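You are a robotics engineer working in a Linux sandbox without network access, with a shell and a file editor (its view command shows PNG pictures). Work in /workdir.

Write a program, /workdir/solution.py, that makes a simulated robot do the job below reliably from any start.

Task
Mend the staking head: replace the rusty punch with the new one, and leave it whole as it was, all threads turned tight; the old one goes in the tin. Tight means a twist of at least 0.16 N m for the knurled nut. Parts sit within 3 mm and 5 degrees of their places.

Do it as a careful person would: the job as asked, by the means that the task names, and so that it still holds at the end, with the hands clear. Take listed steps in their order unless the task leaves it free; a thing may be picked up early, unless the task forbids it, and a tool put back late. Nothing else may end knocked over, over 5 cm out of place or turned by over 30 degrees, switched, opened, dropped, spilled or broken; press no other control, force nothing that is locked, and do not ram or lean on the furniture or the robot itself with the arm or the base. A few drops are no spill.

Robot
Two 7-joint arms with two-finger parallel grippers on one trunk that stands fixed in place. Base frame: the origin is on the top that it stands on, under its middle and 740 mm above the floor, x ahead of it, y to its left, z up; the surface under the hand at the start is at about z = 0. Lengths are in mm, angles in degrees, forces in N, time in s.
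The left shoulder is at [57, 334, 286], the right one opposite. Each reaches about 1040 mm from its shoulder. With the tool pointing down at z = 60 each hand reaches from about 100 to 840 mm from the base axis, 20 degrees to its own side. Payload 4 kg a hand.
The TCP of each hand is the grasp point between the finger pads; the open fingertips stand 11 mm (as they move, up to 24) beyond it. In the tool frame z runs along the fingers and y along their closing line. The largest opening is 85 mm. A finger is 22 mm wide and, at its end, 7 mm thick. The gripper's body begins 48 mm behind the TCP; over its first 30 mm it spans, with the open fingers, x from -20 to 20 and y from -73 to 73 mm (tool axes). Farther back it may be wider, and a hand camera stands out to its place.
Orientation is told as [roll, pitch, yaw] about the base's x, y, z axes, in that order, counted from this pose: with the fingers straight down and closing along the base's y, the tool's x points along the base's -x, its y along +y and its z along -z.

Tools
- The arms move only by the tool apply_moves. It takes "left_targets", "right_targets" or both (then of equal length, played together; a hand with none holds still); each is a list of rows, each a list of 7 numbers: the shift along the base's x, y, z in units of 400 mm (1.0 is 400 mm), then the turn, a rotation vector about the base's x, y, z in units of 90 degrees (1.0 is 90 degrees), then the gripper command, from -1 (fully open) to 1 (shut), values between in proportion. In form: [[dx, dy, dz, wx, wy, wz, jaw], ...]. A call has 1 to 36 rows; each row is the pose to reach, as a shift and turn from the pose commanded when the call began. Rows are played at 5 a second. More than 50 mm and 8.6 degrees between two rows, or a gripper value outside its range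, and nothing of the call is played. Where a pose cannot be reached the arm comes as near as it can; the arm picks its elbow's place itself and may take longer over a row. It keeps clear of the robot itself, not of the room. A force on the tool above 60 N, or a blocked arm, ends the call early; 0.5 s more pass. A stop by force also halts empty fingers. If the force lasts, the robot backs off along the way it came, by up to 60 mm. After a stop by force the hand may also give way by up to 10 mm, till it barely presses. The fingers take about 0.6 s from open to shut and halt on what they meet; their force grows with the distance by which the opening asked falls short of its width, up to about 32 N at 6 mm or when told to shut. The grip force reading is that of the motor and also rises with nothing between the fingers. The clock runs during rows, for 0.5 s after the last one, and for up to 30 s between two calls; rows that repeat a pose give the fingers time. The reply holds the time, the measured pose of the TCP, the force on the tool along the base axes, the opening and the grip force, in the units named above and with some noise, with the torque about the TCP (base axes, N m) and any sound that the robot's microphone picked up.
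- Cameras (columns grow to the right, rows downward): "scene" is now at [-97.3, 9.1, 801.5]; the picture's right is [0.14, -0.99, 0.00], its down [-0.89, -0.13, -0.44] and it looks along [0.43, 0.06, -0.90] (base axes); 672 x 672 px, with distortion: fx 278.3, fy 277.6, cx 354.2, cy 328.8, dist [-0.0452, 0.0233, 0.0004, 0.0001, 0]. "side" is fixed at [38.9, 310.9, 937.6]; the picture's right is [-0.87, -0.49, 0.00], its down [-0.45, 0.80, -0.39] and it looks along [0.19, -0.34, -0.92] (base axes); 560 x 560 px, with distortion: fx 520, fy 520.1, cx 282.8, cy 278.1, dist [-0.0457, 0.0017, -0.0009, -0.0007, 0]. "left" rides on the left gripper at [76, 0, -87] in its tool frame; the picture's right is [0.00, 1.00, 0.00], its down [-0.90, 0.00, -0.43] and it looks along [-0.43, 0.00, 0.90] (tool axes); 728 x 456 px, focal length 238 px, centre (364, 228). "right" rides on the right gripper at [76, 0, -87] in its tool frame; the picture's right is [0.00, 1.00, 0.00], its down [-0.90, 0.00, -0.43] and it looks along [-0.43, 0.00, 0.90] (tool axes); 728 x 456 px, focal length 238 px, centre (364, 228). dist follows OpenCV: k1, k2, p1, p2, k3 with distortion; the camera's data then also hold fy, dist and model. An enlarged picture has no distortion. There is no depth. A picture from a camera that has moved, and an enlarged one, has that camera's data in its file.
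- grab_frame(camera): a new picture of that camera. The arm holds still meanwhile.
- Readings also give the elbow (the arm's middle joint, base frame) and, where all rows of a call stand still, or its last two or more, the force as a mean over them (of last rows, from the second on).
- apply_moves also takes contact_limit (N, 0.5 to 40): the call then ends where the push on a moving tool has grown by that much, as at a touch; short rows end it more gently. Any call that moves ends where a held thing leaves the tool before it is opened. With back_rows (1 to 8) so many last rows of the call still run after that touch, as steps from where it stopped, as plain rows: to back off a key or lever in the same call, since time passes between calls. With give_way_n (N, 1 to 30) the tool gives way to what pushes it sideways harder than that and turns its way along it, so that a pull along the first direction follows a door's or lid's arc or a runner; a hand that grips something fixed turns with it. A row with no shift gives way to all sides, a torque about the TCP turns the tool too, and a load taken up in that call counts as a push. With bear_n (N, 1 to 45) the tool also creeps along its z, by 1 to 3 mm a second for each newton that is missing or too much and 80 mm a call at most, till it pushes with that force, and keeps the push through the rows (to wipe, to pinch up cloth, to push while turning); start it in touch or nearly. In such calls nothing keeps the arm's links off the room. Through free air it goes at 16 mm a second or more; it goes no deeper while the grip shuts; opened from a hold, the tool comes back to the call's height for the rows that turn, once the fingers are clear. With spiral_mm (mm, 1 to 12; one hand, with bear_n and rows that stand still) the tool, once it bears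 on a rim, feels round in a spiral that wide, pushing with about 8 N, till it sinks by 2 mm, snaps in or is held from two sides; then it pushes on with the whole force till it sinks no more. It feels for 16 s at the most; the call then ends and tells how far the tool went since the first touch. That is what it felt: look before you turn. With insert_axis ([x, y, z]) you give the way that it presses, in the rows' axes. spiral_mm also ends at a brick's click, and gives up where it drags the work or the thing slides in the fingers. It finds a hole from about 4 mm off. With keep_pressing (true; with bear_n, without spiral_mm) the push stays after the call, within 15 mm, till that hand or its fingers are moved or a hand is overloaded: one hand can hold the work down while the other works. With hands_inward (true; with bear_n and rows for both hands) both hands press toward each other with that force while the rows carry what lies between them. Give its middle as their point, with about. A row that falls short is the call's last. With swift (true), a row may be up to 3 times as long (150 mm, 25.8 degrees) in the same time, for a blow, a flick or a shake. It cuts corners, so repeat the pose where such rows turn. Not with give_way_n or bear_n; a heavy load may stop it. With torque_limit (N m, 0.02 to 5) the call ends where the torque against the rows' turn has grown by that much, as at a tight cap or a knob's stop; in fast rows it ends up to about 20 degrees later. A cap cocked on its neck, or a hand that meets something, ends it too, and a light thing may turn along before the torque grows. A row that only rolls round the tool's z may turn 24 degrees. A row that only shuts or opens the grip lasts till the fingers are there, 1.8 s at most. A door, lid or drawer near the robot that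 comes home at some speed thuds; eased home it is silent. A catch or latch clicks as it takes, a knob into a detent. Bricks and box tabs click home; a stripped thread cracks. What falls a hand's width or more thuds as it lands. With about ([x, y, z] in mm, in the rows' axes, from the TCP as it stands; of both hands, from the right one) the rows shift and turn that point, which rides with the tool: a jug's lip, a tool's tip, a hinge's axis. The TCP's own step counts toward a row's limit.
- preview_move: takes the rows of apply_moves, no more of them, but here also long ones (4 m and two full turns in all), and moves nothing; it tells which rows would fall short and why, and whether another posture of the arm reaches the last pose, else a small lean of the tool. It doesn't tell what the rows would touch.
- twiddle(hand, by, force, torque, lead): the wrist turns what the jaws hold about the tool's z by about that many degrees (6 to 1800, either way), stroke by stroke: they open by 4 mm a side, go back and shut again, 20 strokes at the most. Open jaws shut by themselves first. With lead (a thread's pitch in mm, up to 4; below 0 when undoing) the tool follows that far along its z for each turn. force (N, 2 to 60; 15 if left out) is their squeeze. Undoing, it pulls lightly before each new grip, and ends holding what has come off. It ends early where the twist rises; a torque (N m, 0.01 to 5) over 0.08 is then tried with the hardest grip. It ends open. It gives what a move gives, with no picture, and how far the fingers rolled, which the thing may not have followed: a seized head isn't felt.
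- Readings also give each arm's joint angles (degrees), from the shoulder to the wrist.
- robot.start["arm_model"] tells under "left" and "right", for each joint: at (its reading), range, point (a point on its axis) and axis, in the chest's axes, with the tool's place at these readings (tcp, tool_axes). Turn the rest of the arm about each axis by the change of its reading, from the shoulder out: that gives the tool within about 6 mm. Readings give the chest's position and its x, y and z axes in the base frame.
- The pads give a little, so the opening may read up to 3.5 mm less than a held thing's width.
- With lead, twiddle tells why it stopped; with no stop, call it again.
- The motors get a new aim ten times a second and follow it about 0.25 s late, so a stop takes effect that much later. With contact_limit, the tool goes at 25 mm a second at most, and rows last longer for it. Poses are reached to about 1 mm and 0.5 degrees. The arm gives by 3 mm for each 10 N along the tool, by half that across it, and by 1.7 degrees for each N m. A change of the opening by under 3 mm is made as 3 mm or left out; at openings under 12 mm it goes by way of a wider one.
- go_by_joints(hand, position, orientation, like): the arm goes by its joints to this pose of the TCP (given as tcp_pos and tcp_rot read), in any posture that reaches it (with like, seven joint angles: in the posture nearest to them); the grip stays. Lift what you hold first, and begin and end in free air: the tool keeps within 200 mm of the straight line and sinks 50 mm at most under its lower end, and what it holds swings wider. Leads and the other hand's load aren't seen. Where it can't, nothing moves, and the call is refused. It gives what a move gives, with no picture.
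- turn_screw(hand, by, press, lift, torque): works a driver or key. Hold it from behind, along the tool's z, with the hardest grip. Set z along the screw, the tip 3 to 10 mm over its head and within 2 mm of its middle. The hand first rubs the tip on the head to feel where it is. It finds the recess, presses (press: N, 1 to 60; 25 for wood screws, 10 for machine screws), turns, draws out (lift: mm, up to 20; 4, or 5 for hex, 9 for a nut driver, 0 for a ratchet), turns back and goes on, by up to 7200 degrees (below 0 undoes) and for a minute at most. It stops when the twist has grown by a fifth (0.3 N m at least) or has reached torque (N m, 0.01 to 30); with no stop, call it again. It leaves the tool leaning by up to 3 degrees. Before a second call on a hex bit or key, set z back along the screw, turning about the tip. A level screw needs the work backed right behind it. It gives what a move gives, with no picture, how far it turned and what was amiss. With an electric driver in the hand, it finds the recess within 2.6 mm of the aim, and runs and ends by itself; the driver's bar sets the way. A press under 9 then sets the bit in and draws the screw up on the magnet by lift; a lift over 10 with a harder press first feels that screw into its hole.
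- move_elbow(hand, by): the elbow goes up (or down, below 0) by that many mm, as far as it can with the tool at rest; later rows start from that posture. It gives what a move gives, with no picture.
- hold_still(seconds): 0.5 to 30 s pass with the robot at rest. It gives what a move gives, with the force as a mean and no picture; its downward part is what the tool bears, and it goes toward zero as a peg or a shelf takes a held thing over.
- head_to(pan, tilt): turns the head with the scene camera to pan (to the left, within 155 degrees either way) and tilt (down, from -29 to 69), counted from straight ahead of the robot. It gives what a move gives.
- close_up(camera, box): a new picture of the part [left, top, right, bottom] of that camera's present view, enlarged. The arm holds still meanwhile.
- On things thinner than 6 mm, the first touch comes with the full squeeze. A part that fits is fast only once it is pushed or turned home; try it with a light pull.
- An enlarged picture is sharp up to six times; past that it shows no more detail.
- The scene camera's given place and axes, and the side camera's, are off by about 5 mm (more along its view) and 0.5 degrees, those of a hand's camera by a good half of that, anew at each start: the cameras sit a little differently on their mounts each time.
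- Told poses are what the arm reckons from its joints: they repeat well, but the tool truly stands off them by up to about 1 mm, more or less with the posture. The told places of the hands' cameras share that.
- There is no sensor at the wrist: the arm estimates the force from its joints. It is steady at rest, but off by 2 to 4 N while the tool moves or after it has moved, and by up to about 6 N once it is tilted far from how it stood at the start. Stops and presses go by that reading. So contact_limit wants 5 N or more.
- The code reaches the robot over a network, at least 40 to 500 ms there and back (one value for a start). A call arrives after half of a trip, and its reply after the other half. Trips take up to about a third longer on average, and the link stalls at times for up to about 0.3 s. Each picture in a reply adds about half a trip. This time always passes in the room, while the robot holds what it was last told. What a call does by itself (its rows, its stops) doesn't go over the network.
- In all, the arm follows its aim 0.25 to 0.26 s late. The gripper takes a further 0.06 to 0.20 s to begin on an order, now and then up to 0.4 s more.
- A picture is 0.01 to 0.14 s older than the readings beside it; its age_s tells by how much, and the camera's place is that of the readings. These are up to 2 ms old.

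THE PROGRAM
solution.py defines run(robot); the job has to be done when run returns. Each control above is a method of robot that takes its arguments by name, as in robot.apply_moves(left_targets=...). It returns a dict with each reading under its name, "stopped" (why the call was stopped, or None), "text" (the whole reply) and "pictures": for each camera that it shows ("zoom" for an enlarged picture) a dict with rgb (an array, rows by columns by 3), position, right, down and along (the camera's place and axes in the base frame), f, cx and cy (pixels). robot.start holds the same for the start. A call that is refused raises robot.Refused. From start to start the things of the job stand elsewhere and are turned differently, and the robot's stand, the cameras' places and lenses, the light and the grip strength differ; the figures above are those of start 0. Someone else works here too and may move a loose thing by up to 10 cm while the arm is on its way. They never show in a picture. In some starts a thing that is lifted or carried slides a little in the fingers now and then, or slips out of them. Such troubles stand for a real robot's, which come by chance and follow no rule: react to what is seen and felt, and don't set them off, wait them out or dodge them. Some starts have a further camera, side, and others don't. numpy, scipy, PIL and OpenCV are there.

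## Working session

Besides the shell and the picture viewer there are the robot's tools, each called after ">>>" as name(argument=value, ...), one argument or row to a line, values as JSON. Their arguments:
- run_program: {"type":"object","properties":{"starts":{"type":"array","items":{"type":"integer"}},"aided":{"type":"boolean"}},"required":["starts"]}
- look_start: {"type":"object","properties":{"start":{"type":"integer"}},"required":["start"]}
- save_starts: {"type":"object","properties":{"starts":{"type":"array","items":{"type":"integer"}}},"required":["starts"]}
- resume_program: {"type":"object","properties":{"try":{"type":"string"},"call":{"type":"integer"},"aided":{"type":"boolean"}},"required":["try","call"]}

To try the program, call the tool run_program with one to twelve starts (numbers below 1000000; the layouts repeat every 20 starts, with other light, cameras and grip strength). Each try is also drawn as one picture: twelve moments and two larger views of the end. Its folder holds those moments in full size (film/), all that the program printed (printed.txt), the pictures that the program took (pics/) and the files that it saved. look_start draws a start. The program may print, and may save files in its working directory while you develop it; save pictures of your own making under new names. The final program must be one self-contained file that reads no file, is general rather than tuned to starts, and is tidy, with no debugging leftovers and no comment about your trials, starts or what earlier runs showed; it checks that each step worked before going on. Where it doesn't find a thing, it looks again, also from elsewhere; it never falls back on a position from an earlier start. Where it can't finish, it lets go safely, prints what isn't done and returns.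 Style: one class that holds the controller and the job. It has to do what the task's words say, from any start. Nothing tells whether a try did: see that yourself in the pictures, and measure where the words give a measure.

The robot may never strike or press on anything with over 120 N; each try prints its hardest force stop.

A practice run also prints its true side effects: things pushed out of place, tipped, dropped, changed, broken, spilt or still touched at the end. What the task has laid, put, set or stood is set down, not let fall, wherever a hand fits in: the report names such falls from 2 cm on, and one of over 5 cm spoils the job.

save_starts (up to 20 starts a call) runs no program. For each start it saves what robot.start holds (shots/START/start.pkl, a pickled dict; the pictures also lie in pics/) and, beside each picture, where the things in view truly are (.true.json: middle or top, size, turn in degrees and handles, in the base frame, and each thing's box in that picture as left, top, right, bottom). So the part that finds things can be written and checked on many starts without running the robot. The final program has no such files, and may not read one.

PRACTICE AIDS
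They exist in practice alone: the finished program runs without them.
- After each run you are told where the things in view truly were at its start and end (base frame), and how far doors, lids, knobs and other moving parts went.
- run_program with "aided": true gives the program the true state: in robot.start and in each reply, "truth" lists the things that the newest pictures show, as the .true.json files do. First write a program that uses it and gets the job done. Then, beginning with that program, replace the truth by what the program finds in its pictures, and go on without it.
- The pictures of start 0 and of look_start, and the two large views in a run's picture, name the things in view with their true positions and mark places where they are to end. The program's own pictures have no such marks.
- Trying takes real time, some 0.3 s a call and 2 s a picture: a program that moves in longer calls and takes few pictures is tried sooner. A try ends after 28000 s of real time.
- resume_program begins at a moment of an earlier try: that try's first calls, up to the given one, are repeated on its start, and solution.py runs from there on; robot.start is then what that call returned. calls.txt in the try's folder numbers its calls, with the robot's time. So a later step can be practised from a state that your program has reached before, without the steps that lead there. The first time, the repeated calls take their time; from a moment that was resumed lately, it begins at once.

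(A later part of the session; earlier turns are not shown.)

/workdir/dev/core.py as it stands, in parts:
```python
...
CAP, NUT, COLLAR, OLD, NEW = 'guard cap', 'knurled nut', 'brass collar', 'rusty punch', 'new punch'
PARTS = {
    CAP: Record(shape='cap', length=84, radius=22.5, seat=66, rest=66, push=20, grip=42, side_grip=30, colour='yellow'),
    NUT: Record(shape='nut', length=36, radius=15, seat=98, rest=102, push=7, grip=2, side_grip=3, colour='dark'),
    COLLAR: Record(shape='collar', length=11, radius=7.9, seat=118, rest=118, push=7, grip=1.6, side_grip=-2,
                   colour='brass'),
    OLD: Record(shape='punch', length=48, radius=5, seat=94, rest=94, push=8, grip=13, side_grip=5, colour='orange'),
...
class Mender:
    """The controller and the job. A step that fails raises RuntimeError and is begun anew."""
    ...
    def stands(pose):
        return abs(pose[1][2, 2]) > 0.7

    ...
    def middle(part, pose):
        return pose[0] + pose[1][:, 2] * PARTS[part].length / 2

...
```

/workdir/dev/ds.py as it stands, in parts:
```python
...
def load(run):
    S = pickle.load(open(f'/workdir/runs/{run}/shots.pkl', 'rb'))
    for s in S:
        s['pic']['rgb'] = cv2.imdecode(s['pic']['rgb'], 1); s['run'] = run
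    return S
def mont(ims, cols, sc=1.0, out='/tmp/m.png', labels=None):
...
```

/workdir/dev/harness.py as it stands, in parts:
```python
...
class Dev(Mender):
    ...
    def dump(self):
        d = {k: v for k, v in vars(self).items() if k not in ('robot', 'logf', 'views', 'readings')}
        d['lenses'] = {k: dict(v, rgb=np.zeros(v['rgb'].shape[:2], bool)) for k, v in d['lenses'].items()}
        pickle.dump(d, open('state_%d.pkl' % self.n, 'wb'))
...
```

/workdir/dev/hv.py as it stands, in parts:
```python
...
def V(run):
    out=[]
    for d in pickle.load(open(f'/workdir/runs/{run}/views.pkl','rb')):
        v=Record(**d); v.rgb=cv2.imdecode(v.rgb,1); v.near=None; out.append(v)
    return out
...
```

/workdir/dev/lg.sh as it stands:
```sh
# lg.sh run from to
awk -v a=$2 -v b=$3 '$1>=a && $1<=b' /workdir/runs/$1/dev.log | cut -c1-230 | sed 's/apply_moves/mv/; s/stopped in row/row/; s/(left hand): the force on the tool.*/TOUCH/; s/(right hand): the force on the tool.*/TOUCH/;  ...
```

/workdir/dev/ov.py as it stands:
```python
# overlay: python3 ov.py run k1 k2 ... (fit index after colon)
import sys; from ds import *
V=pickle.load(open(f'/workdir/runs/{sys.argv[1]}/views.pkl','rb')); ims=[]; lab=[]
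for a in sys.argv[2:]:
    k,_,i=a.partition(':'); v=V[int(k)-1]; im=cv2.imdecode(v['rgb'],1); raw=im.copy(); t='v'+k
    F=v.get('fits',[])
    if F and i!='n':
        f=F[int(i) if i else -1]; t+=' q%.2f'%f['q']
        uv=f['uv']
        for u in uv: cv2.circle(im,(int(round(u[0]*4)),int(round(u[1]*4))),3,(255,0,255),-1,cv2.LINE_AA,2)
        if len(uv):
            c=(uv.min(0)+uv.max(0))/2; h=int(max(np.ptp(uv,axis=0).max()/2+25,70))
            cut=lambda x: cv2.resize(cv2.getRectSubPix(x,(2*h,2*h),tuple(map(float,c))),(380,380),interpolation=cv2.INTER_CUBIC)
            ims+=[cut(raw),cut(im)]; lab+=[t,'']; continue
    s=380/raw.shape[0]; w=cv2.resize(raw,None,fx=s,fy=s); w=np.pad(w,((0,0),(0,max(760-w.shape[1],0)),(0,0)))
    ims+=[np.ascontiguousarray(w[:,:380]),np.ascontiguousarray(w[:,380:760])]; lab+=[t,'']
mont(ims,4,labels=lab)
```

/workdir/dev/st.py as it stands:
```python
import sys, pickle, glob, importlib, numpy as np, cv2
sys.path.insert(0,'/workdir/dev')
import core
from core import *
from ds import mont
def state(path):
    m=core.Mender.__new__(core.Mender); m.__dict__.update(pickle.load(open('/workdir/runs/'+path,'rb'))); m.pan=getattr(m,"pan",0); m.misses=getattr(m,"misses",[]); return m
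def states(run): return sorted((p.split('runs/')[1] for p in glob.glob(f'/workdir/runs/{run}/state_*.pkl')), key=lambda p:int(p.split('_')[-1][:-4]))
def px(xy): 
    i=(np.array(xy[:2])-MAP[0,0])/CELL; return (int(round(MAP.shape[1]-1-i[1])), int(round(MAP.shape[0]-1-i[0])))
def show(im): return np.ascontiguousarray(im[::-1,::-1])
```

View /workdir/runs/024_start29/film.png

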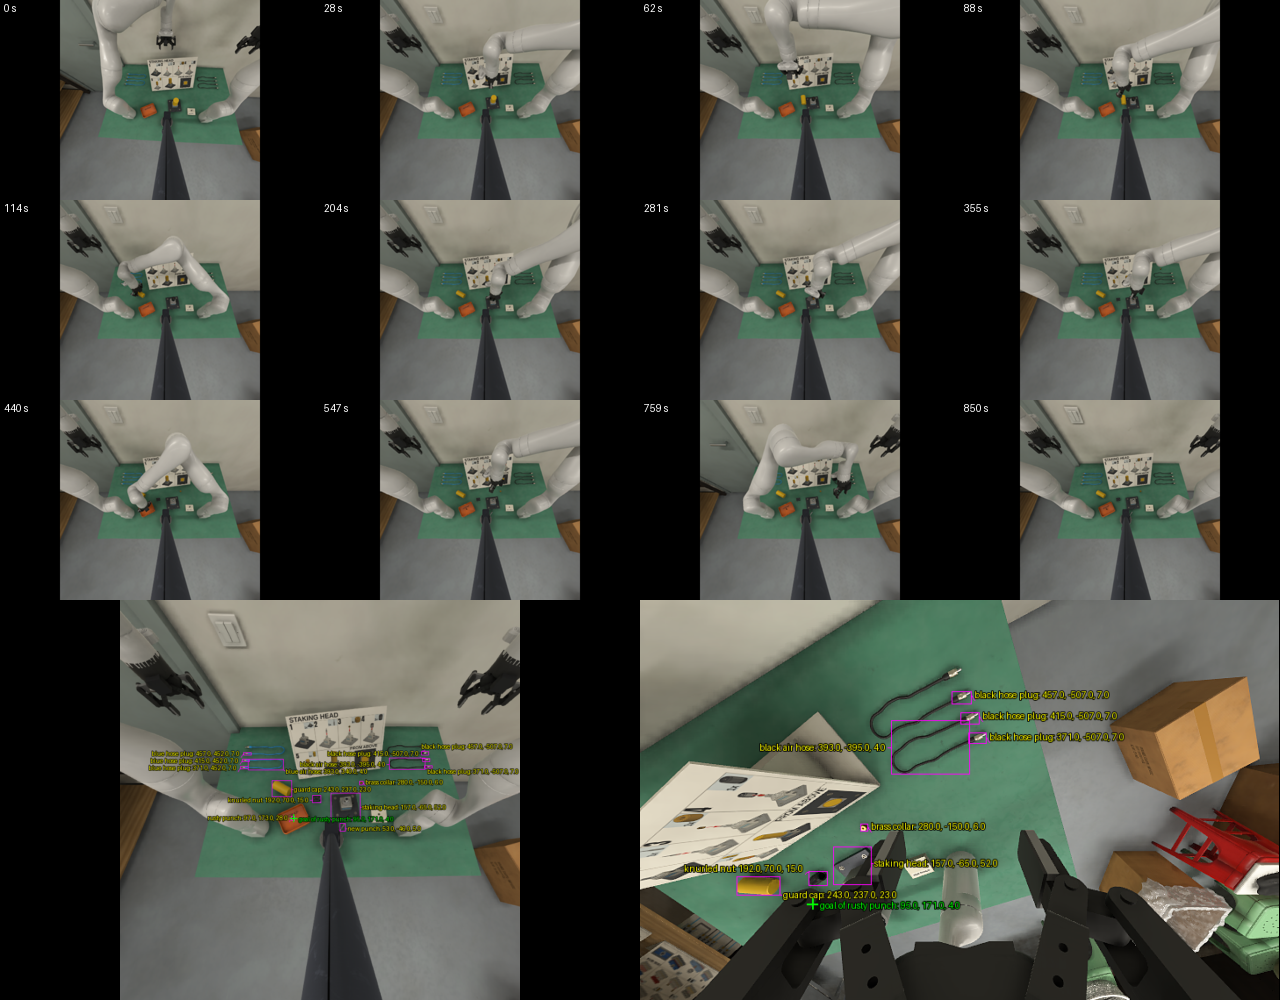

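```bash
cd /workdir; for s in 39 31 25 22 21; do echo "--- $s"; grep -n "INJECT\|SEARCH\|found\|layout\|RAISED\|MAKE" runs/024_start$s/dev.log | cut -c1-170| head -24; done
```

```text
--- 39
22:23 t37 r layout [182. -23.   0.] 65 [185. 140.] [ 187. -225.]
118:104 t251 r INJECT rusty punch 6
120:106 t258 r apply_moves RAISED the rusty punch left the fingers
123:110 t264 r SEARCH rusty punch
142:123 t285 r found [213.6  66.6   4.8] [ 1.   0.1 -0. ] ([213.0, 67.0, 5.0], 96.0, 90)
151:131 t302 r SEARCH rusty punch
208:165 t348 r found [233.1 152.3   8.9] [ 0.04 -1.   -0.  ] ([213.0, 67.0, 5.0], 96.0, 90)
209:165 t348 r MAKE ROOM rusty punch
211:168 t359 r MAKE ROOM rusty punch
212:169 t359 r MAKE ROOM rusty punch
213:170 t359 r MAKE ROOM rusty punch
--- 31
19:21 t32 r layout [181.  89.   0.] 20 [  69. -138.] [121. 239.]
29:30 t49 r INJECT guard cap 1
31:32 t55 r apply_moves RAISED the guard cap left the fingers
34:36 t61 r SEARCH guard cap
76:61 t95 r found [210.6  60.   31.8] [-0.94 -0.35 -0.  ] ([204.0, 7.0, 31.0], 18.0, 102)
77:61 t95 r MAKE ROOM guard cap
79:64 t100 r MAKE ROOM guard cap
80:65 t100 r MAKE ROOM guard cap
81:66 t100 r MAKE ROOM guard cap
--- 25
22:23 t34 r layout [173.  -0.   0.] 65 [  19. -170.] [ 86. 198.]
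32:32 t50 r INJECT guard cap 4
34:34 t57 r apply_moves RAISED the guard cap left the fingers
37:38 t64 r SEARCH guard cap
54:51 t81 r found [256.6  91.7  23.6] [ 0.98 -0.18  0.01] ([256.0, 91.0, 23.0], 80.0, 90)
196:180 t348 r INJECT new punch 16
198:182 t357 r apply_moves RAISED the new punch left the fingers
201:186 t363 r SEARCH new punch
260:221 t407 r found [133.3  49.7  14.4] [-0.38  0.93 -0.02] ([133.0, 51.0, 19.0], -156.0, 90)
344:305 t537 r SEARCH new punch
392:343 t591 r SEARCH new punch
485:395 t651 r found [ 1.5 77.1  5.1] [-0.52 -0.86  0.01] ([133.0, 51.0, 19.0], -156.0, 90)
490:399 t659 r SEARCH new punch
550:438 t713 r found [325.6 150.8   6.6] [ 1.   -0.02  0.07] ([133.0, 51.0, 19.0], -156.0, 90)
556:444 t727 l SEARCH new punch
649:501 t801 r found [ 3.1 74.1  5.2] [-0.51 -0.86  0.01] ([133.0, 51.0, 19.0], -156.0, 90)
654:505 t807 r SEARCH new punch
749:560 t880 r found [ 1.3 77.3  5.2] [-0.52 -0.85  0.01] ([133.0, 51.0, 19.0], -156.0, 90)
754:564 t888 r SEARCH new punch
850:620 t963 r found [ 2.5 76.6  5.2] [-0.52 -0.85  0.01] ([133.0, 51.0, 19.0], -156.0, 90)
855:624 t970 r SEARCH new punch
904:663 t1025 r SEARCH new punch
969:700 t1068 r found [ 72.6 194.5  39.5] [-0.  0.  1.] ([133.0, 51.0, 19.0], -156.0, 90)
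974:704 t1080 r SEARCH new punch
--- 22
19:21 t32 r layout [213.  81.   0.] 5 [ 107. -110.] [ 94. 232.]
124:114 t264 l INJECT rusty punch 2
126:116 t271 l apply_moves RAISED the rusty punch left the fingers
129:120 t276 l SEARCH rusty punch
281:192 t378 l found [ 56.3 -89.3   9. ] [-0.16 -0.99  0.  ] ([262.0, -241.0, -735.0], 129.0, 90)
282:192 t378 l MAKE ROOM rusty punch
284:195 t387 l MAKE ROOM rusty punch
285:196 t387 l MAKE ROOM rusty punch
286:197 t387 l MAKE ROOM rusty punch
--- 21
22:23 t35 r layout [229.  14.   0.] 45 [235. 241.] [ 201. -161.]
32:32 t52 r INJECT guard cap 1
34:34 t59 r apply_moves RAISED the guard cap left the fingers
37:38 t64 r SEARCH guard cap
54:51 t83 r found [430.5  12.2  23.2] [ 0.13 -0.99  0.01] ([430.0, 13.0, 23.0], -173.0, 90)
196:177 t354 l INJECT new punch 9
198:179 t361 l apply_moves RAISED the new punch left the fingers
201:183 t367 l SEARCH new punch
264:217 t410 l found [157.2 149.2  23.9] [0.01 0.01 1.  ] ([157.0, 144.0, 5.0], 29.0, 90)
270:223 t423 r SEARCH new punch
316:255 t460 r found [158.  144.1   4.8] [ 0.49 -0.87  0.01] ([157.0, 144.0, 5.0], 29.0, 90)
321:259 t470 r SEARCH new punch
374:293 t512 r found [ 288.  -129.9    5.2] [-0.99 -0.15  0.01] ([157.0, 144.0, 5.0], 29.0, 90)
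379:297 t520 r SEARCH new punch
432:332 t562 r found [157.9 143.7   4.8] [ 0.49 -0.87  0.01] ([157.0, 144.0, 5.0], 29.0, 90)
512:402 t671 r INJECT brass collar 10
514:404 t678 r apply_moves RAISED the brass collar left the fingers
517:408 t684 r SEARCH brass collar
536:421 t704 r found [246.7 -72.5   6.2] [-0. -0.  1.] ([246.0, -72.0, 6.0], -22.0, 0)
```

```bash
cd /workdir; sh dev/lg.sh 024_start39 118 135 | grep -v preview; echo; sh dev/lg.sh 024_start21 213 260 | grep -v "preview\|fit v.*holder" | cut -c1-170 | tail -62
```

```text
118 t278 r mv [182.8,-22.5,204.0,-30.5,0.0] w 70.0 F [1.0,-0.5,-0.7]   
118 t278 r   went cost 8 (best 8) opening 70
119 t278 r   fit v19 ['holder'] n 1 reach 8 at [182.0,-22.7,1.1] axis [0,0,1.0] moved [-0.3,0,1.1] q 0.71 0.2s
119 t278 r   fit v19 ['punch'] n 9 reach 0.5 at [182.4,-22.0,103.5] axis [0,0,1.0] moved [0.4,0.7,8.3] q 0.16 0.1s
119 t278 r sightings v17 rusty punch [[194.0,64.0,0.0],[214.0,68.0,0.0],[224.0,-53.0,10.0],[318.0,52.0,0.0]] ([213.0,67.0,5.0],96.0,90)
121 t284 r mv [193.1,63.9,203.6,-179.9,-0.1] w 70.0 F [1.4,0.8,1.2]   
122 t285 r mv [194.4,63.8,204.5,-179.8,-0.1] w 70.0 F [1.2,0.7,0.4]   
122 t285 r   went cost 55 (best 55) opening 70
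123 t285 r   fit v20 ['punch'] n 1 reach 26.0 at [208.5,66.1,0.0] axis [0,-0.01,1.0] moved [14.5,2.1,0.0] q 0.47 0.2s
123 t285 r   fit v20 ['punch'] n 36 reach 26.0 at [189.7,64.3,4.8] axis [1.0,0.1,-0.0] moved [19.7,0.3,-0.2] q 0.77 0.8s
123 t285 r   fit v20 ['punch'] n 1 reach 26.0 at [208.7,66.0,4.0] axis [0,-0.01,1.0] moved [13.6,2.0,-0.0] q 0.43 0.0s
123 t285 r   fit v20 ['punch'] n 36 reach 26.0 at [190.8,62.5,9.0] axis [0.99,0.15,0.0] moved [19.8,-1.4,0.0] q 0.41 0.8s
123 t285 r found [213.6  66.6   4.8] [ 1.   0.1 -0. ] ([213.0,67.0,5.0],96.0,90)
125 t292 r mv [214.4,59.9,188.2,-84.5,0.0] w 70.0 F [1.8,0.7,0.9]   
126 t293 r mv [213.4,61.5,80.9,-84.5,0.0] w 55.9 F [0.2,1.4,-0.1]   
126 t293 r   went cost 307 (best 307) opening 56
127 t293 r   fit v21 ['punch'] n 1 reach 22 at [189.6,64.1,5.1] axis [0.99,0.1,0.01] moved [-0.2,-0.2,0.3] q 0.61 0.2s
128 t295 r mv [214.4,60.4,80.1,-84.1,0.1] w 55.9 F [-0.1,0.6,-0.7]   
129 t299 r mv [214.1,60.2,23.4,-84.6,0.0] w 55.9 F [1.7,1.7,0.4] {'cl': 8}  
130 t299 r   fit v22 ['punch'] n 1 reach 4 at [189.5,63.9,5.1] axis [0.99,0.1,0.0] moved [0,-0.3,-0.0] q 0.23 0.2s
131 t302 r mv [214.7,60.4,189.6,-84.6,0.2] w 55.9 F [1.2,0.3,-0.9]   
131 t302 r SEARCH rusty punch
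133 t307 r mv [379.5,-470.2,378.9,156.7,-0.2] w 55.9 F [0.4,1.7,0.2]   

217 t410 l   fit v47 ['punch'] n 1 reach 26.0 at [234.1,-175.8,-0.1] axis [0,0,1.0] moved [12.1,20.2,-0.1] q 0.19 0.2s
217 t410 l   fit v47 ['punch'] n 36 reach 26.0 at [227.3,-197.9,5.1] axis [0.03,1.0,-0.0] moved [29.3,-2.0,0.1] q 0.38 0.8s
217 t410 l   fit v47 ['punch'] n 1 reach 26.0 at [205.3,-159.9,16.0] axis [0,0,1.0] moved [-20.6,22.9,0.0] q 0.21 0.0s
217 t410 l   fit v47 ['punch'] n 36 reach 26.0 at [230.7,-184.5,21.1] axis [0.02,1.0,-0.01] moved [28.8,-1.7,0.1] q 0.40 0.8s
217 t410 l   fit v47 ['punch'] n 1 reach 26.0 at [235.3,-170.9,5.9] axis [0,0,1.0] moved [9.4,11.9,-0.1] q 0.17 0.0s
217 t410 l found [157.2 149.2  23.9] [0.01 0.01 1.  ] ([157.0,144.0,5.0],29.0,90)
219 t417 l mv [379.4,470.7,379.8,-156.5,0.1] w 69.9 F [0.1,0,-0.2]   
221 t422 r mv [157.4,149.0,189.0,-120.4,-0.1] w 29.6 F [-0.4,1.8,-0.9]   
222 t423 r mv [157.2,149.2,120,-119.8,0.2] w 29.6 F [-0.4,0.3,0.1]   
222 t423 r   went cost 27 (best 27) opening 29
223 t423 r   fit v48 ['punch'] n 1 reach 22 at [156.8,166.6,-0.1] axis [0.01,0.01,1.0] moved [-0.1,17.5,-0.0] q 0.11 0.2s
223 t423 r SEARCH new punch
224 t426 r mv [157.5,149.7,189.0,-119.8,0.0] w 29.6 F [0.3,0.7,0.3]   
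226 t431 r mv [379.1,-470.3,379.9,156.6,0.2] w 29.6 F [-0.7,1.4,0.7]   
229 t436 r mv [226.9,15.0,203.9,-120.4,-0.1] w 29.6 F [0,0.6,1.1]   
230 t437 r mv [228.2,13.9,204.1,-119.8,-0.1] w 70.7 F [0,-0.2,0.6]   
230 t437 r   went cost 0 (best 0) opening 70
231 t437 r   fit v50 ['punch'] n 9 reach 0.5 at [228.1,15.2,104.4] axis [0,0,1.0] moved [-0.5,0.7,8.9] q 0.22 0.1s
233 t441 r mv [228.7,13.9,203.9,-29.8,0.3] w 70.7 F [0.2,1.5,-0.4]   
234 t442 r mv [228.5,14.9,204.3,-29.9,-0.2] w 70.7 F [0.3,2.0,0.3]   
234 t442 r   went cost 9 (best 9) opening 70
235 t442 r   fit v51 ['punch'] n 9 reach 0.5 at [228.5,15.5,103.7] axis [0,0,1.0] moved [0.2,0.8,8.2] q 0.22 0.1s
235 t442 r sightings v49 new punch [[154.0,152.0,0.0],[470,42.0,0.0],[446.0,180,0.0],[164.0,134.0,0.0]] ([157.0,144.0,5.0],29.0,90)
237 t445 r mv [154.2,152.0,204.1,-90.2,0.0] w 70.7 F [0.5,0.9,0.3]   
238 t446 r mv [154.2,152.1,204.1,-90.3,0.0] w 70.7 F [0.8,0.8,0.5]   
238 t446 r   went cost 1 (best 1) opening 70
239 t446 r   fit v52 ['punch'] n 1 reach 26.0 at [162.3,148.5,-0.0] axis [0,1.0] moved [8.3,-3.5,-0.0] q 0.26 0.2s
239 t446 r   fit v52 ['punch'] n 36 reach 26.0 at [148.5,165.7,4.9] axis [0.49,-0.87,-0.0] moved [18.5,13.7,-0.1] q 0.47 0.8s
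241 t449 r mv [163.4,133.4,203.6,-89.7,0.1] w 70.7 F [-1.5,0.3,0.2]   
242 t450 r mv [164.5,134.8,204.0,-90.2,0.1] w 70.7 F [-0.9,1.4,-0.1]   
242 t450 r   went cost 1 (best 1) opening 70
243 t450 r   fit v53 ['punch'] n 1 reach 26.0 at [164.9,143.3,-0.0] axis [0,0,1.0] moved [0.9,9.3,-0.0] q 0.25 0.2s
243 t450 r   fit v53 ['punch'] n 36 reach 26.0 at [148.6,165.0,4.7] axis [0.49,-0.87,0.01] moved [8.6,31.0,-0.3] q 0.50 0.7s
245 t454 r mv [200.3,-160.8,203.9,-120,0.1] w 70.7 F [-0.6,1.9,-0.2]   
246 t454 r mv [201.2,-160.4,204.8,-119.9,-0.2] w 70.7 F [0.1,2.7,0.0]   
246 t454 r   went cost 1 (best 1) opening 70
247 t454 r   fit v54 ['punch'] n 1 reach 26.0 at [206.0,-158.9,0.1] axis [0,0,1.0] moved [7.5,5.4,0.1] q 0.36 0.2s
247 t454 r   fit v54 ['punch'] n 36 reach 26.0 at [168.0,-138.2,4.9] axis [0.19,-0.98,0.07] moved [-6.5,26.1,-0.1] q 0.48 0.8s
247 t454 r   fit v54 ['punch'] n 1 reach 26.0 at [186.7,-175.3,16.0] axis [0,0,1.0] moved [-14.0,-15.0,-0.0] q 0.17 0.0s
247 t454 r   fit v54 ['punch'] n 36 reach 26.0 at [174.9,-129.7,21.3] axis [0.16,-0.99,-0.02] moved [-1.8,30.7,0.3] q 0.38 0.8s
247 t454 r   fit v54 ['punch'] n 1 reach 26.0 at [206.6,-157.6,6.0] axis [0,0,1.0] moved [5.9,2.7,-0.0] q 0.35 0.0s
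249 t459 r mv [288.4,14.9,203.1,-119.8,-0.2] w 70.7 F [-0.4,1.1,-0.5]   
250 t460 r mv [288.2,14.5,204.5,-120.4,0.3] w 70.7 F [0.4,0.2,1.4]   
250 t460 r   went cost 0 (best 0) opening 70
251 t460 r sightings v55 new punch [[120,-30,0.0],[150,156.0,0.0],[-4.0,6.0,0.0],[231.0,-61.0,10.0]] ([157.0,144.0,5.0],29.0,90)
252 t460 r   fit v56 ['punch'] n 1 reach 26.0 at [120,-30,0.0] axis [0,0,1.0] moved [0,0,0.0] q 0.00 0.2s
252 t460 r   fit v56 ['punch'] n 36 reach 26.0 at [161.4,9.5,5.0] axis [-0.87,-0.49,-0.03] moved [65.4,39.5,-0.0] q 0.21 0.4s
253 t460 r   fit v57 ['punch'] n 1 reach 26.0 at [161.0,156.3,-0.0] axis [0,0,1.0] moved [11.0,0.3,-0.0] q 0.16 0.2s
253 t460 r   fit v57 ['punch'] n 36 reach 26.0 at [146.3,165.0,4.5] axis [0.49,-0.87,0.01] moved [20.3,9.0,-0.5] q 0.59 0.8s
254 t460 r   fit v58 ['punch'] n 1 reach 26.0 at [-28.1,21.2,-0.0] axis [0,0,1.0] moved [-24.1,15.2,-0.0] q 0.29 0.2s
254 t460 r   fit v58 ['punch'] n 36 reach 26.0 at [-30.9,26.1,5.1] axis [0.19,-0.98,-0.01] moved [-2.9,20.1,0.1] q 0.30 0.8s
255 t460 r   fit v59 ['punch'] n 1 reach 26.0 at [234.3,-41.7,0.2] axis [0,0,1.0] moved [6.3,24.3,0.2] q 0.25 0.2s
255 t460 r   fit v59 ['punch'] n 36 reach 26.0 at [190.3,-28.2,5.0] axis [0.64,-0.77,0.01] moved [-13.7,37.8,-0.0] q 0.40 0.8s
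255 t460 r   fit v59 ['punch'] n 1 reach 26.0 at [244.4,-45.6,9.9] axis [0,0,1.0] moved [12.9,15.2,-0.1] q 0.25 0.0s
255 t460 r   fit v59 ['punch'] n 36 reach 26.0 at [195.3,-24.3,15.0] axis [0.64,-0.77,0.02] moved [-12.2,36.5,-0.0] q 0.39 0.8s
255 t460 r found [158.  144.1   4.8] [ 0.49 -0.87  0.01] ([157.0,144.0,5.0],29.0,90)
257 t468 r mv [153.2,150.7,188.7,-61.0,-0.3] w 70.7 F [-0.1,0.7,-0.3]   
258 t470 r mv [154.7,150.4,83.9,-60.7,0.2] w 29.6 F [0,1.9,-0.7]   
258 t470 r   went cost 298 (best 298) opening 29
259 t470 r   fit v60 ['punch'] n 1 reach 22 at [146.2,164.2,4.5] axis [0.49,-0.87,0.03] moved [-0.1,-0.8,0.0] q 0.46 0.2s
259 t470 r SEARCH new punch
260 t472 r mv [154.7,150.8,189.9,-60.7,0.3] w 29.6 F [-1.0,1.1,0.2]   
```

```bash
cd /workdir/dev; python3 ov.py 024_start21 52 53 57 60 && cp /tmp/m.png /tmp/m1.png; python3 ov.py 024_start39 20:1 21 22 && cp /tmp/m.png /tmp/m2.png
```

```text
(no output)
```

View /tmp/m1.png

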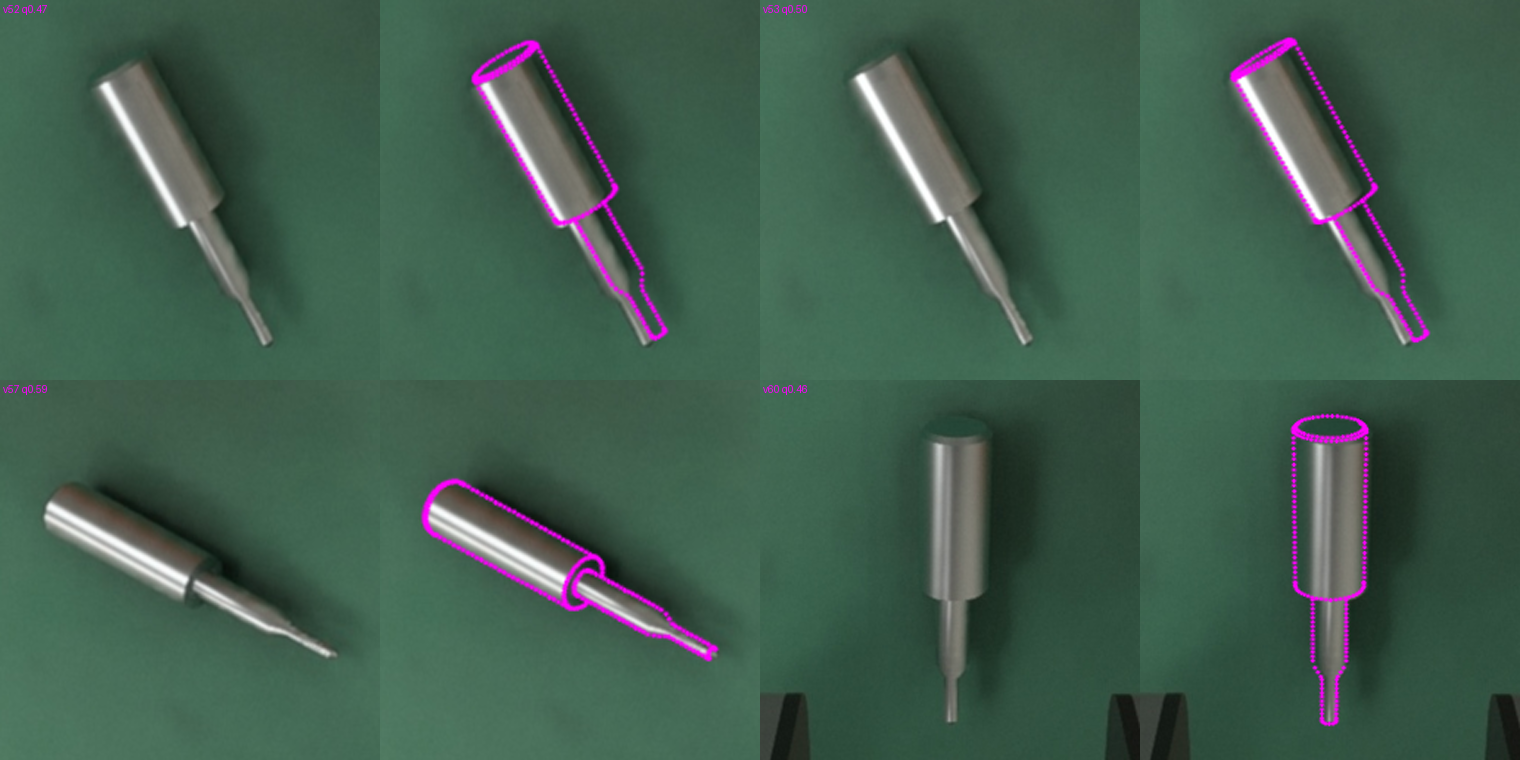

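View /tmp/m2.png

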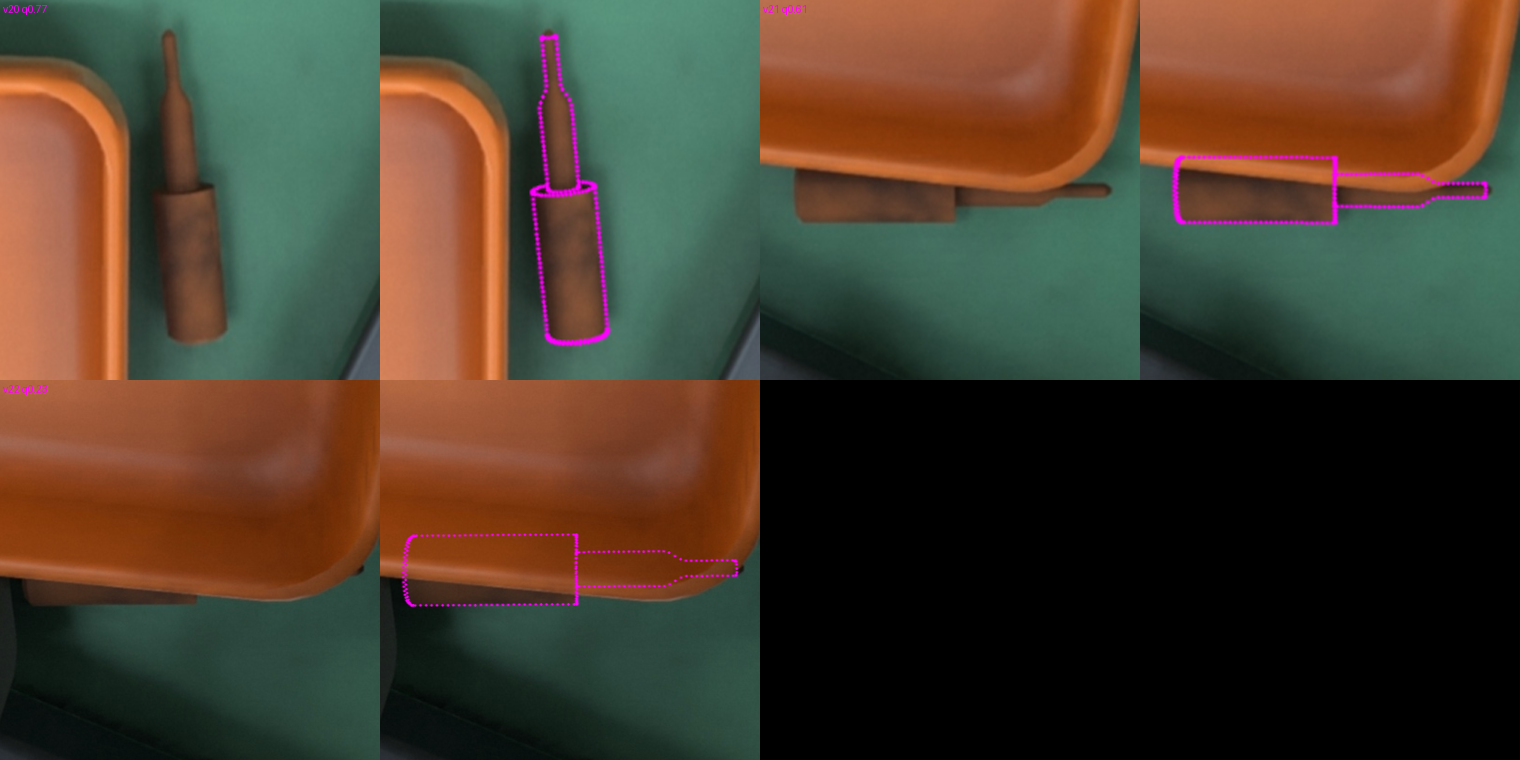

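```bash
cd /workdir/dev; cat hv.py | head -30; cat > fs.py <<'E'
# statistics of loose fits: true vs false
import sys,glob,pickle; from st import *
from types import SimpleNamespace as R
m=core.Mender.__new__(core.Mender)
NAMES={'cap':[CAP],'nut':[NUT],'collar':[COLLAR],'punch':[OLD,NEW]}
out=[]
for f in sorted(glob.glob('/workdir/runs/02[0-4]_*/views.pkl')):
    run=f.split('/')[3]; V=pickle.load(open(f,'rb'))
    L=open(f.replace('views.pkl','dev.log')).read().split('\n'); part=None; who={}
    for l in L:
        if '=====' in l:
            for p in PARTS:
                if p in l: part=p
        if ' fit v' in l: who[int(l.split(' fit v')[1].split()[0])]=part
    for v in V:
        F=[x for x in v.get('fits',[]) if len(x['model']['solids'])==1 and not x['model']['others'] and x['model']['solids'][0][0]!='holder' and x['reach']>3 and len(x['poses'])!=13]
        if not F: continue
        p=who.get(v['k'])
        if p is None or p not in v['truth']: continue
        for i,x in enumerate(F):
            if PARTS[p].shape!=x['model']['solids'][0][0]: continue
            mid=m.middle(p,x['pose']); err=np.linalg.norm(mid-np.array(v['truth'][p]['centre']))
            out.append(dict(run=run,k=v['k'],i=v['fits'].index(x) if False else [id(y) for y in v['fits']].index(id(x)),part=p,err=err,q=x['q'],pose=x['pose'],reach=x['reach'],n=len(x['poses'])))
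pickle.dump(out,open('/tmp/fs.pkl','wb'))
for p in PARTS:
    for st in (True,False):
        o=[x for x in out if x['part']==p and m.stands(x['pose'])==st]
        t=sorted(round(x['q'],2) for x in o if x['err']<3.5); fa=sorted((round(x['q'],2) for x in o if x['err']>12),reverse=True)
        print(p,'stand' if st else 'lie','true',len(t),t[:8],'false',len(fa),fa[:10])
E
python3 fs.py
```

```text
# offline: on-head fits, present and absent
from st import *
from multiprocessing import Pool
def V(run):
    out=[]
    for d in pickle.load(open(f'/workdir/runs/{run}/views.pkl','rb')):
        v=Record(**d); v.rgb=cv2.imdecode(v.rgb,1); v.near=None; out.append(v)
    return out
def job(run):
    m=Mender.__new__(Mender); res=[]
    for v in V(run):
        F=getattr(v,'fits',[])
        if not F or F[0]['model']['solids'][0][0]!='holder': continue
        on=[s for s,_ in F[0]['model']['solids']][1:]; head=F[0]['pose'][0]
        if len(F)==2: res.append((run,v.k,'true',F[1]['model']['solids'][0][0],F[1]['q'],F[1]['pose'][0]-head)); on.append(F[1]['model']['solids'][0][0])
        if len(on)>2: continue
        order=[OLD,COLLAR,NUT]; part=order[len(on)]; spec=PARTS[part]
        below=[('holder',(head,LEVEL))]+[(PARTS[o].shape,(head+UP*PARTS[o].seat,LEVEL)) for o in order[:len(on)]]
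        poses=[(head+UP*(spec.seat+r),LEVEL) for r in np.arange(0,13,1.5)]
        p,q=m.fit(v,Record(solids=[(spec.shape,0)],others=below,floor=-np.inf),poses,LEVEL[:2],0.5,m.freedom(np.diag([.4,.4,3]),0.005*LEVEL[:2]))
        res.append((run,v.k,'absent',spec.shape,q,p[0]-head))
    return res
if __name__=='__main__':
    R=sum(Pool(4).map(job,sys.argv[1:]),[]); seat={'punch':94,'collar':118,'nut':97}
    for kind in ('true','absent'):
        for s in seat:
            r=[x for x in R if x[2]==kind and x[3]==s]; q=np.sort([x[4] for x in r]); dz=np.array([x[5][2]-seat[s] for x in r])
            print(kind,s,len(r),'q',q[:4].round(2),np.median(q).round(2),q[-4:].round(2),'dz',np.sort(dz)[[0,1,len(dz)//2,-2,-1]].round(1))
guard cap stand true 58 [np.float32(0.77), np.float32(0.79), np.float32(0.79), np.float32(0.79), np.float32(0.79), np.float32(0.8), np.float32(0.8), np.float32(0.81)] false 12 [np.float32(0.26), np.float32(0.25), np.float32(0.19), np.float32(0.15), np.float32(0.15), np.float32(0.15), np.float32(0.13), np.float32(0.12), np.float32(0.11), np.float32(0.11)]
guard cap lie true 31 [np.float32(0.68), np.float32(0.7), np.float32(0.77), np.float32(0.78), np.float32(0.79), np.float32(0.79), np.float32(0.81), np.float32(0.81)] false 4 [np.float32(0.61), np.float32(0.56), np.float32(0.56), np.float32(0.54)]
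knurled nut stand true 69 [np.float32(0.3), np.float32(0.66), np.float32(0.83), np.float32(0.83), np.float32(0.86), np.float32(0.86), np.float32(0.86), np.float32(0.86)] false 49 [np.float32(0.92), np.float32(0.77), np.float32(0.22), np.float32(0.22), np.float32(0.22), np.float32(0.22), np.float32(0.22), np.float32(0.22), np.float32(0.21), np.float32(0.21)]
knurled nut lie true 22 [np.float32(0.73), np.float32(0.74), np.float32(0.77), np.float32(0.77), np.float32(0.78), np.float32(0.78), np.float32(0.78), np.float32(0.78)] false 50 [np.float32(0.85), np.float32(0.73), np.float32(0.67), np.float32(0.66), np.float32(0.65), np.float32(0.62), np.float32(0.62), np.float32(0.61), np.float32(0.61), np.float32(0.6)]
brass collar stand true 105 [np.float32(0.7), np.float32(0.78), np.float32(0.79), np.float32(0.8), np.float32(0.8), np.float32(0.81), np.float32(0.81), np.float32(0.81)] false 8 [np.float32(0.65), np.float32(0.28), np.float32(0.21), np.float32(0.21), np.float32(0.16), np.float32(0.14), np.float32(0.02), np.float32(0.0)]
brass collar lie true 3 [np.float32(0.31), np.float32(0.32), np.float32(0.56)] false 9 [np.float32(0.52), np.float32(0.48), np.float32(0.43), np.float32(0.42), np.float32(0.41), np.float32(0.4), np.float32(0.4), np.float32(0.37), np.float32(0.36)]
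rusty punch stand true 29 [np.float32(0.79), np.float32(0.83), np.float32(0.83), np.float32(0.85), np.float32(0.85), np.float32(0.88), np.float32(0.89), np.float32(0.89)] false 72 [np.float32(0.68), np.float32(0.49), np.float32(0.47), np.float32(0.47), np.float32(0.44), np.float32(0.44), np.float32(0.43), np.float32(0.43), np.float32(0.42), np.float32(0.42)]
rusty punch lie true 18 [np.float32(0.23), np.float32(0.47), np.float32(0.47), np.float32(0.51), np.float32(0.61), np.float32(0.73), np.float32(0.75), np.float32(0.77)] false 62 [np.float32(0.54), np.float32(0.52), np.float32(0.51), np.float32(0.51), np.float32(0.51), np.float32(0.49), np.float32(0.49), np.float32(0.48), np.float32(0.48), np.float32(0.45)]
new punch stand true 46 [np.float32(0.66), np.float32(0.71), np.float32(0.71), np.float32(0.73), np.float32(0.74), np.float32(0.75), np.float32(0.75), np.float32(0.76)] false 418 [np.float32(0.53), np.float32(0.51), np.float32(0.51), np.float32(0.5), np.float32(0.5), np.float32(0.5), np.float32(0.5), np.float32(0.5), np.float32(0.5), np.float32(0.49)]
new punch lie true 47 [np.float32(0.38), np.float32(0.39), np.float32(0.4), np.float32(0.4), np.float32(0.43), np.float32(0.45), np.float32(0.46), np.float32(0.46)] false 318 [np.float32(0.79), np.float32(0.79), np.float32(0.78), np.float32(0.78), np.float32(0.77), np.float32(0.77), np.float32(0.77), np.float32(0.76), np.float32(0.74), np.float32(0.66)]
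```

```bash
cd /workdir/dev; cat > fv.py <<'E'
import sys; from st import *
O=pickle.load(open('/tmp/fs.pkl','rb')); m=Mender.__new__(Mender)
part,kind=sys.argv[1],sys.argv[2]
o=[x for x in O if part in x['part'] and not m.stands(x['pose']) and ((x['err']>12) if kind=='false' else x['err']<3.5)]
o.sort(key=lambda x:-x['q'] if kind=='false' else x['q'])
ims=[];lab=[];cache={};seen=[]
for x in o:
    if any(r==x['run'] and np.linalg.norm(p-x['pose'][0])<4 for r,p in seen) and kind=='false': continue
    seen.append((x['run'],x['pose'][0]))
    V=cache.setdefault(x['run'],None) or pickle.load(open(f"/workdir/runs/{x['run']}/views.pkl",'rb')); cache[x['run']]=V
    v=V[x['k']-1]; im=cv2.imdecode(v['rgb'],1); uv=v['fits'][x['i']]['uv']
    if not len(uv): continue
    for u in uv[::2]: cv2.circle(im,(int(round(u[0]*4)),int(round(u[1]*4))),2,(255,0,255),-1,cv2.LINE_AA,2)
    c=(uv.min(0)+uv.max(0))/2; h=int(max(np.ptp(uv,axis=0).max()/2+25,60))
    ims.append(cv2.resize(cv2.getRectSubPix(im,(2*h,2*h),tuple(map(float,c))),(250,250))); lab.append('%s v%d q%.2f'%(x['run'][2:],x['k'],x['q']))
    if len(ims)==24: break
mont(ims,6,labels=lab)
E
python3 fv.py new false; cp /tmp/m.png /tmp/m1.png; python3 fv.py new true; cp /tmp/m.png /tmp/m2.png
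```

```text
(no output)
```

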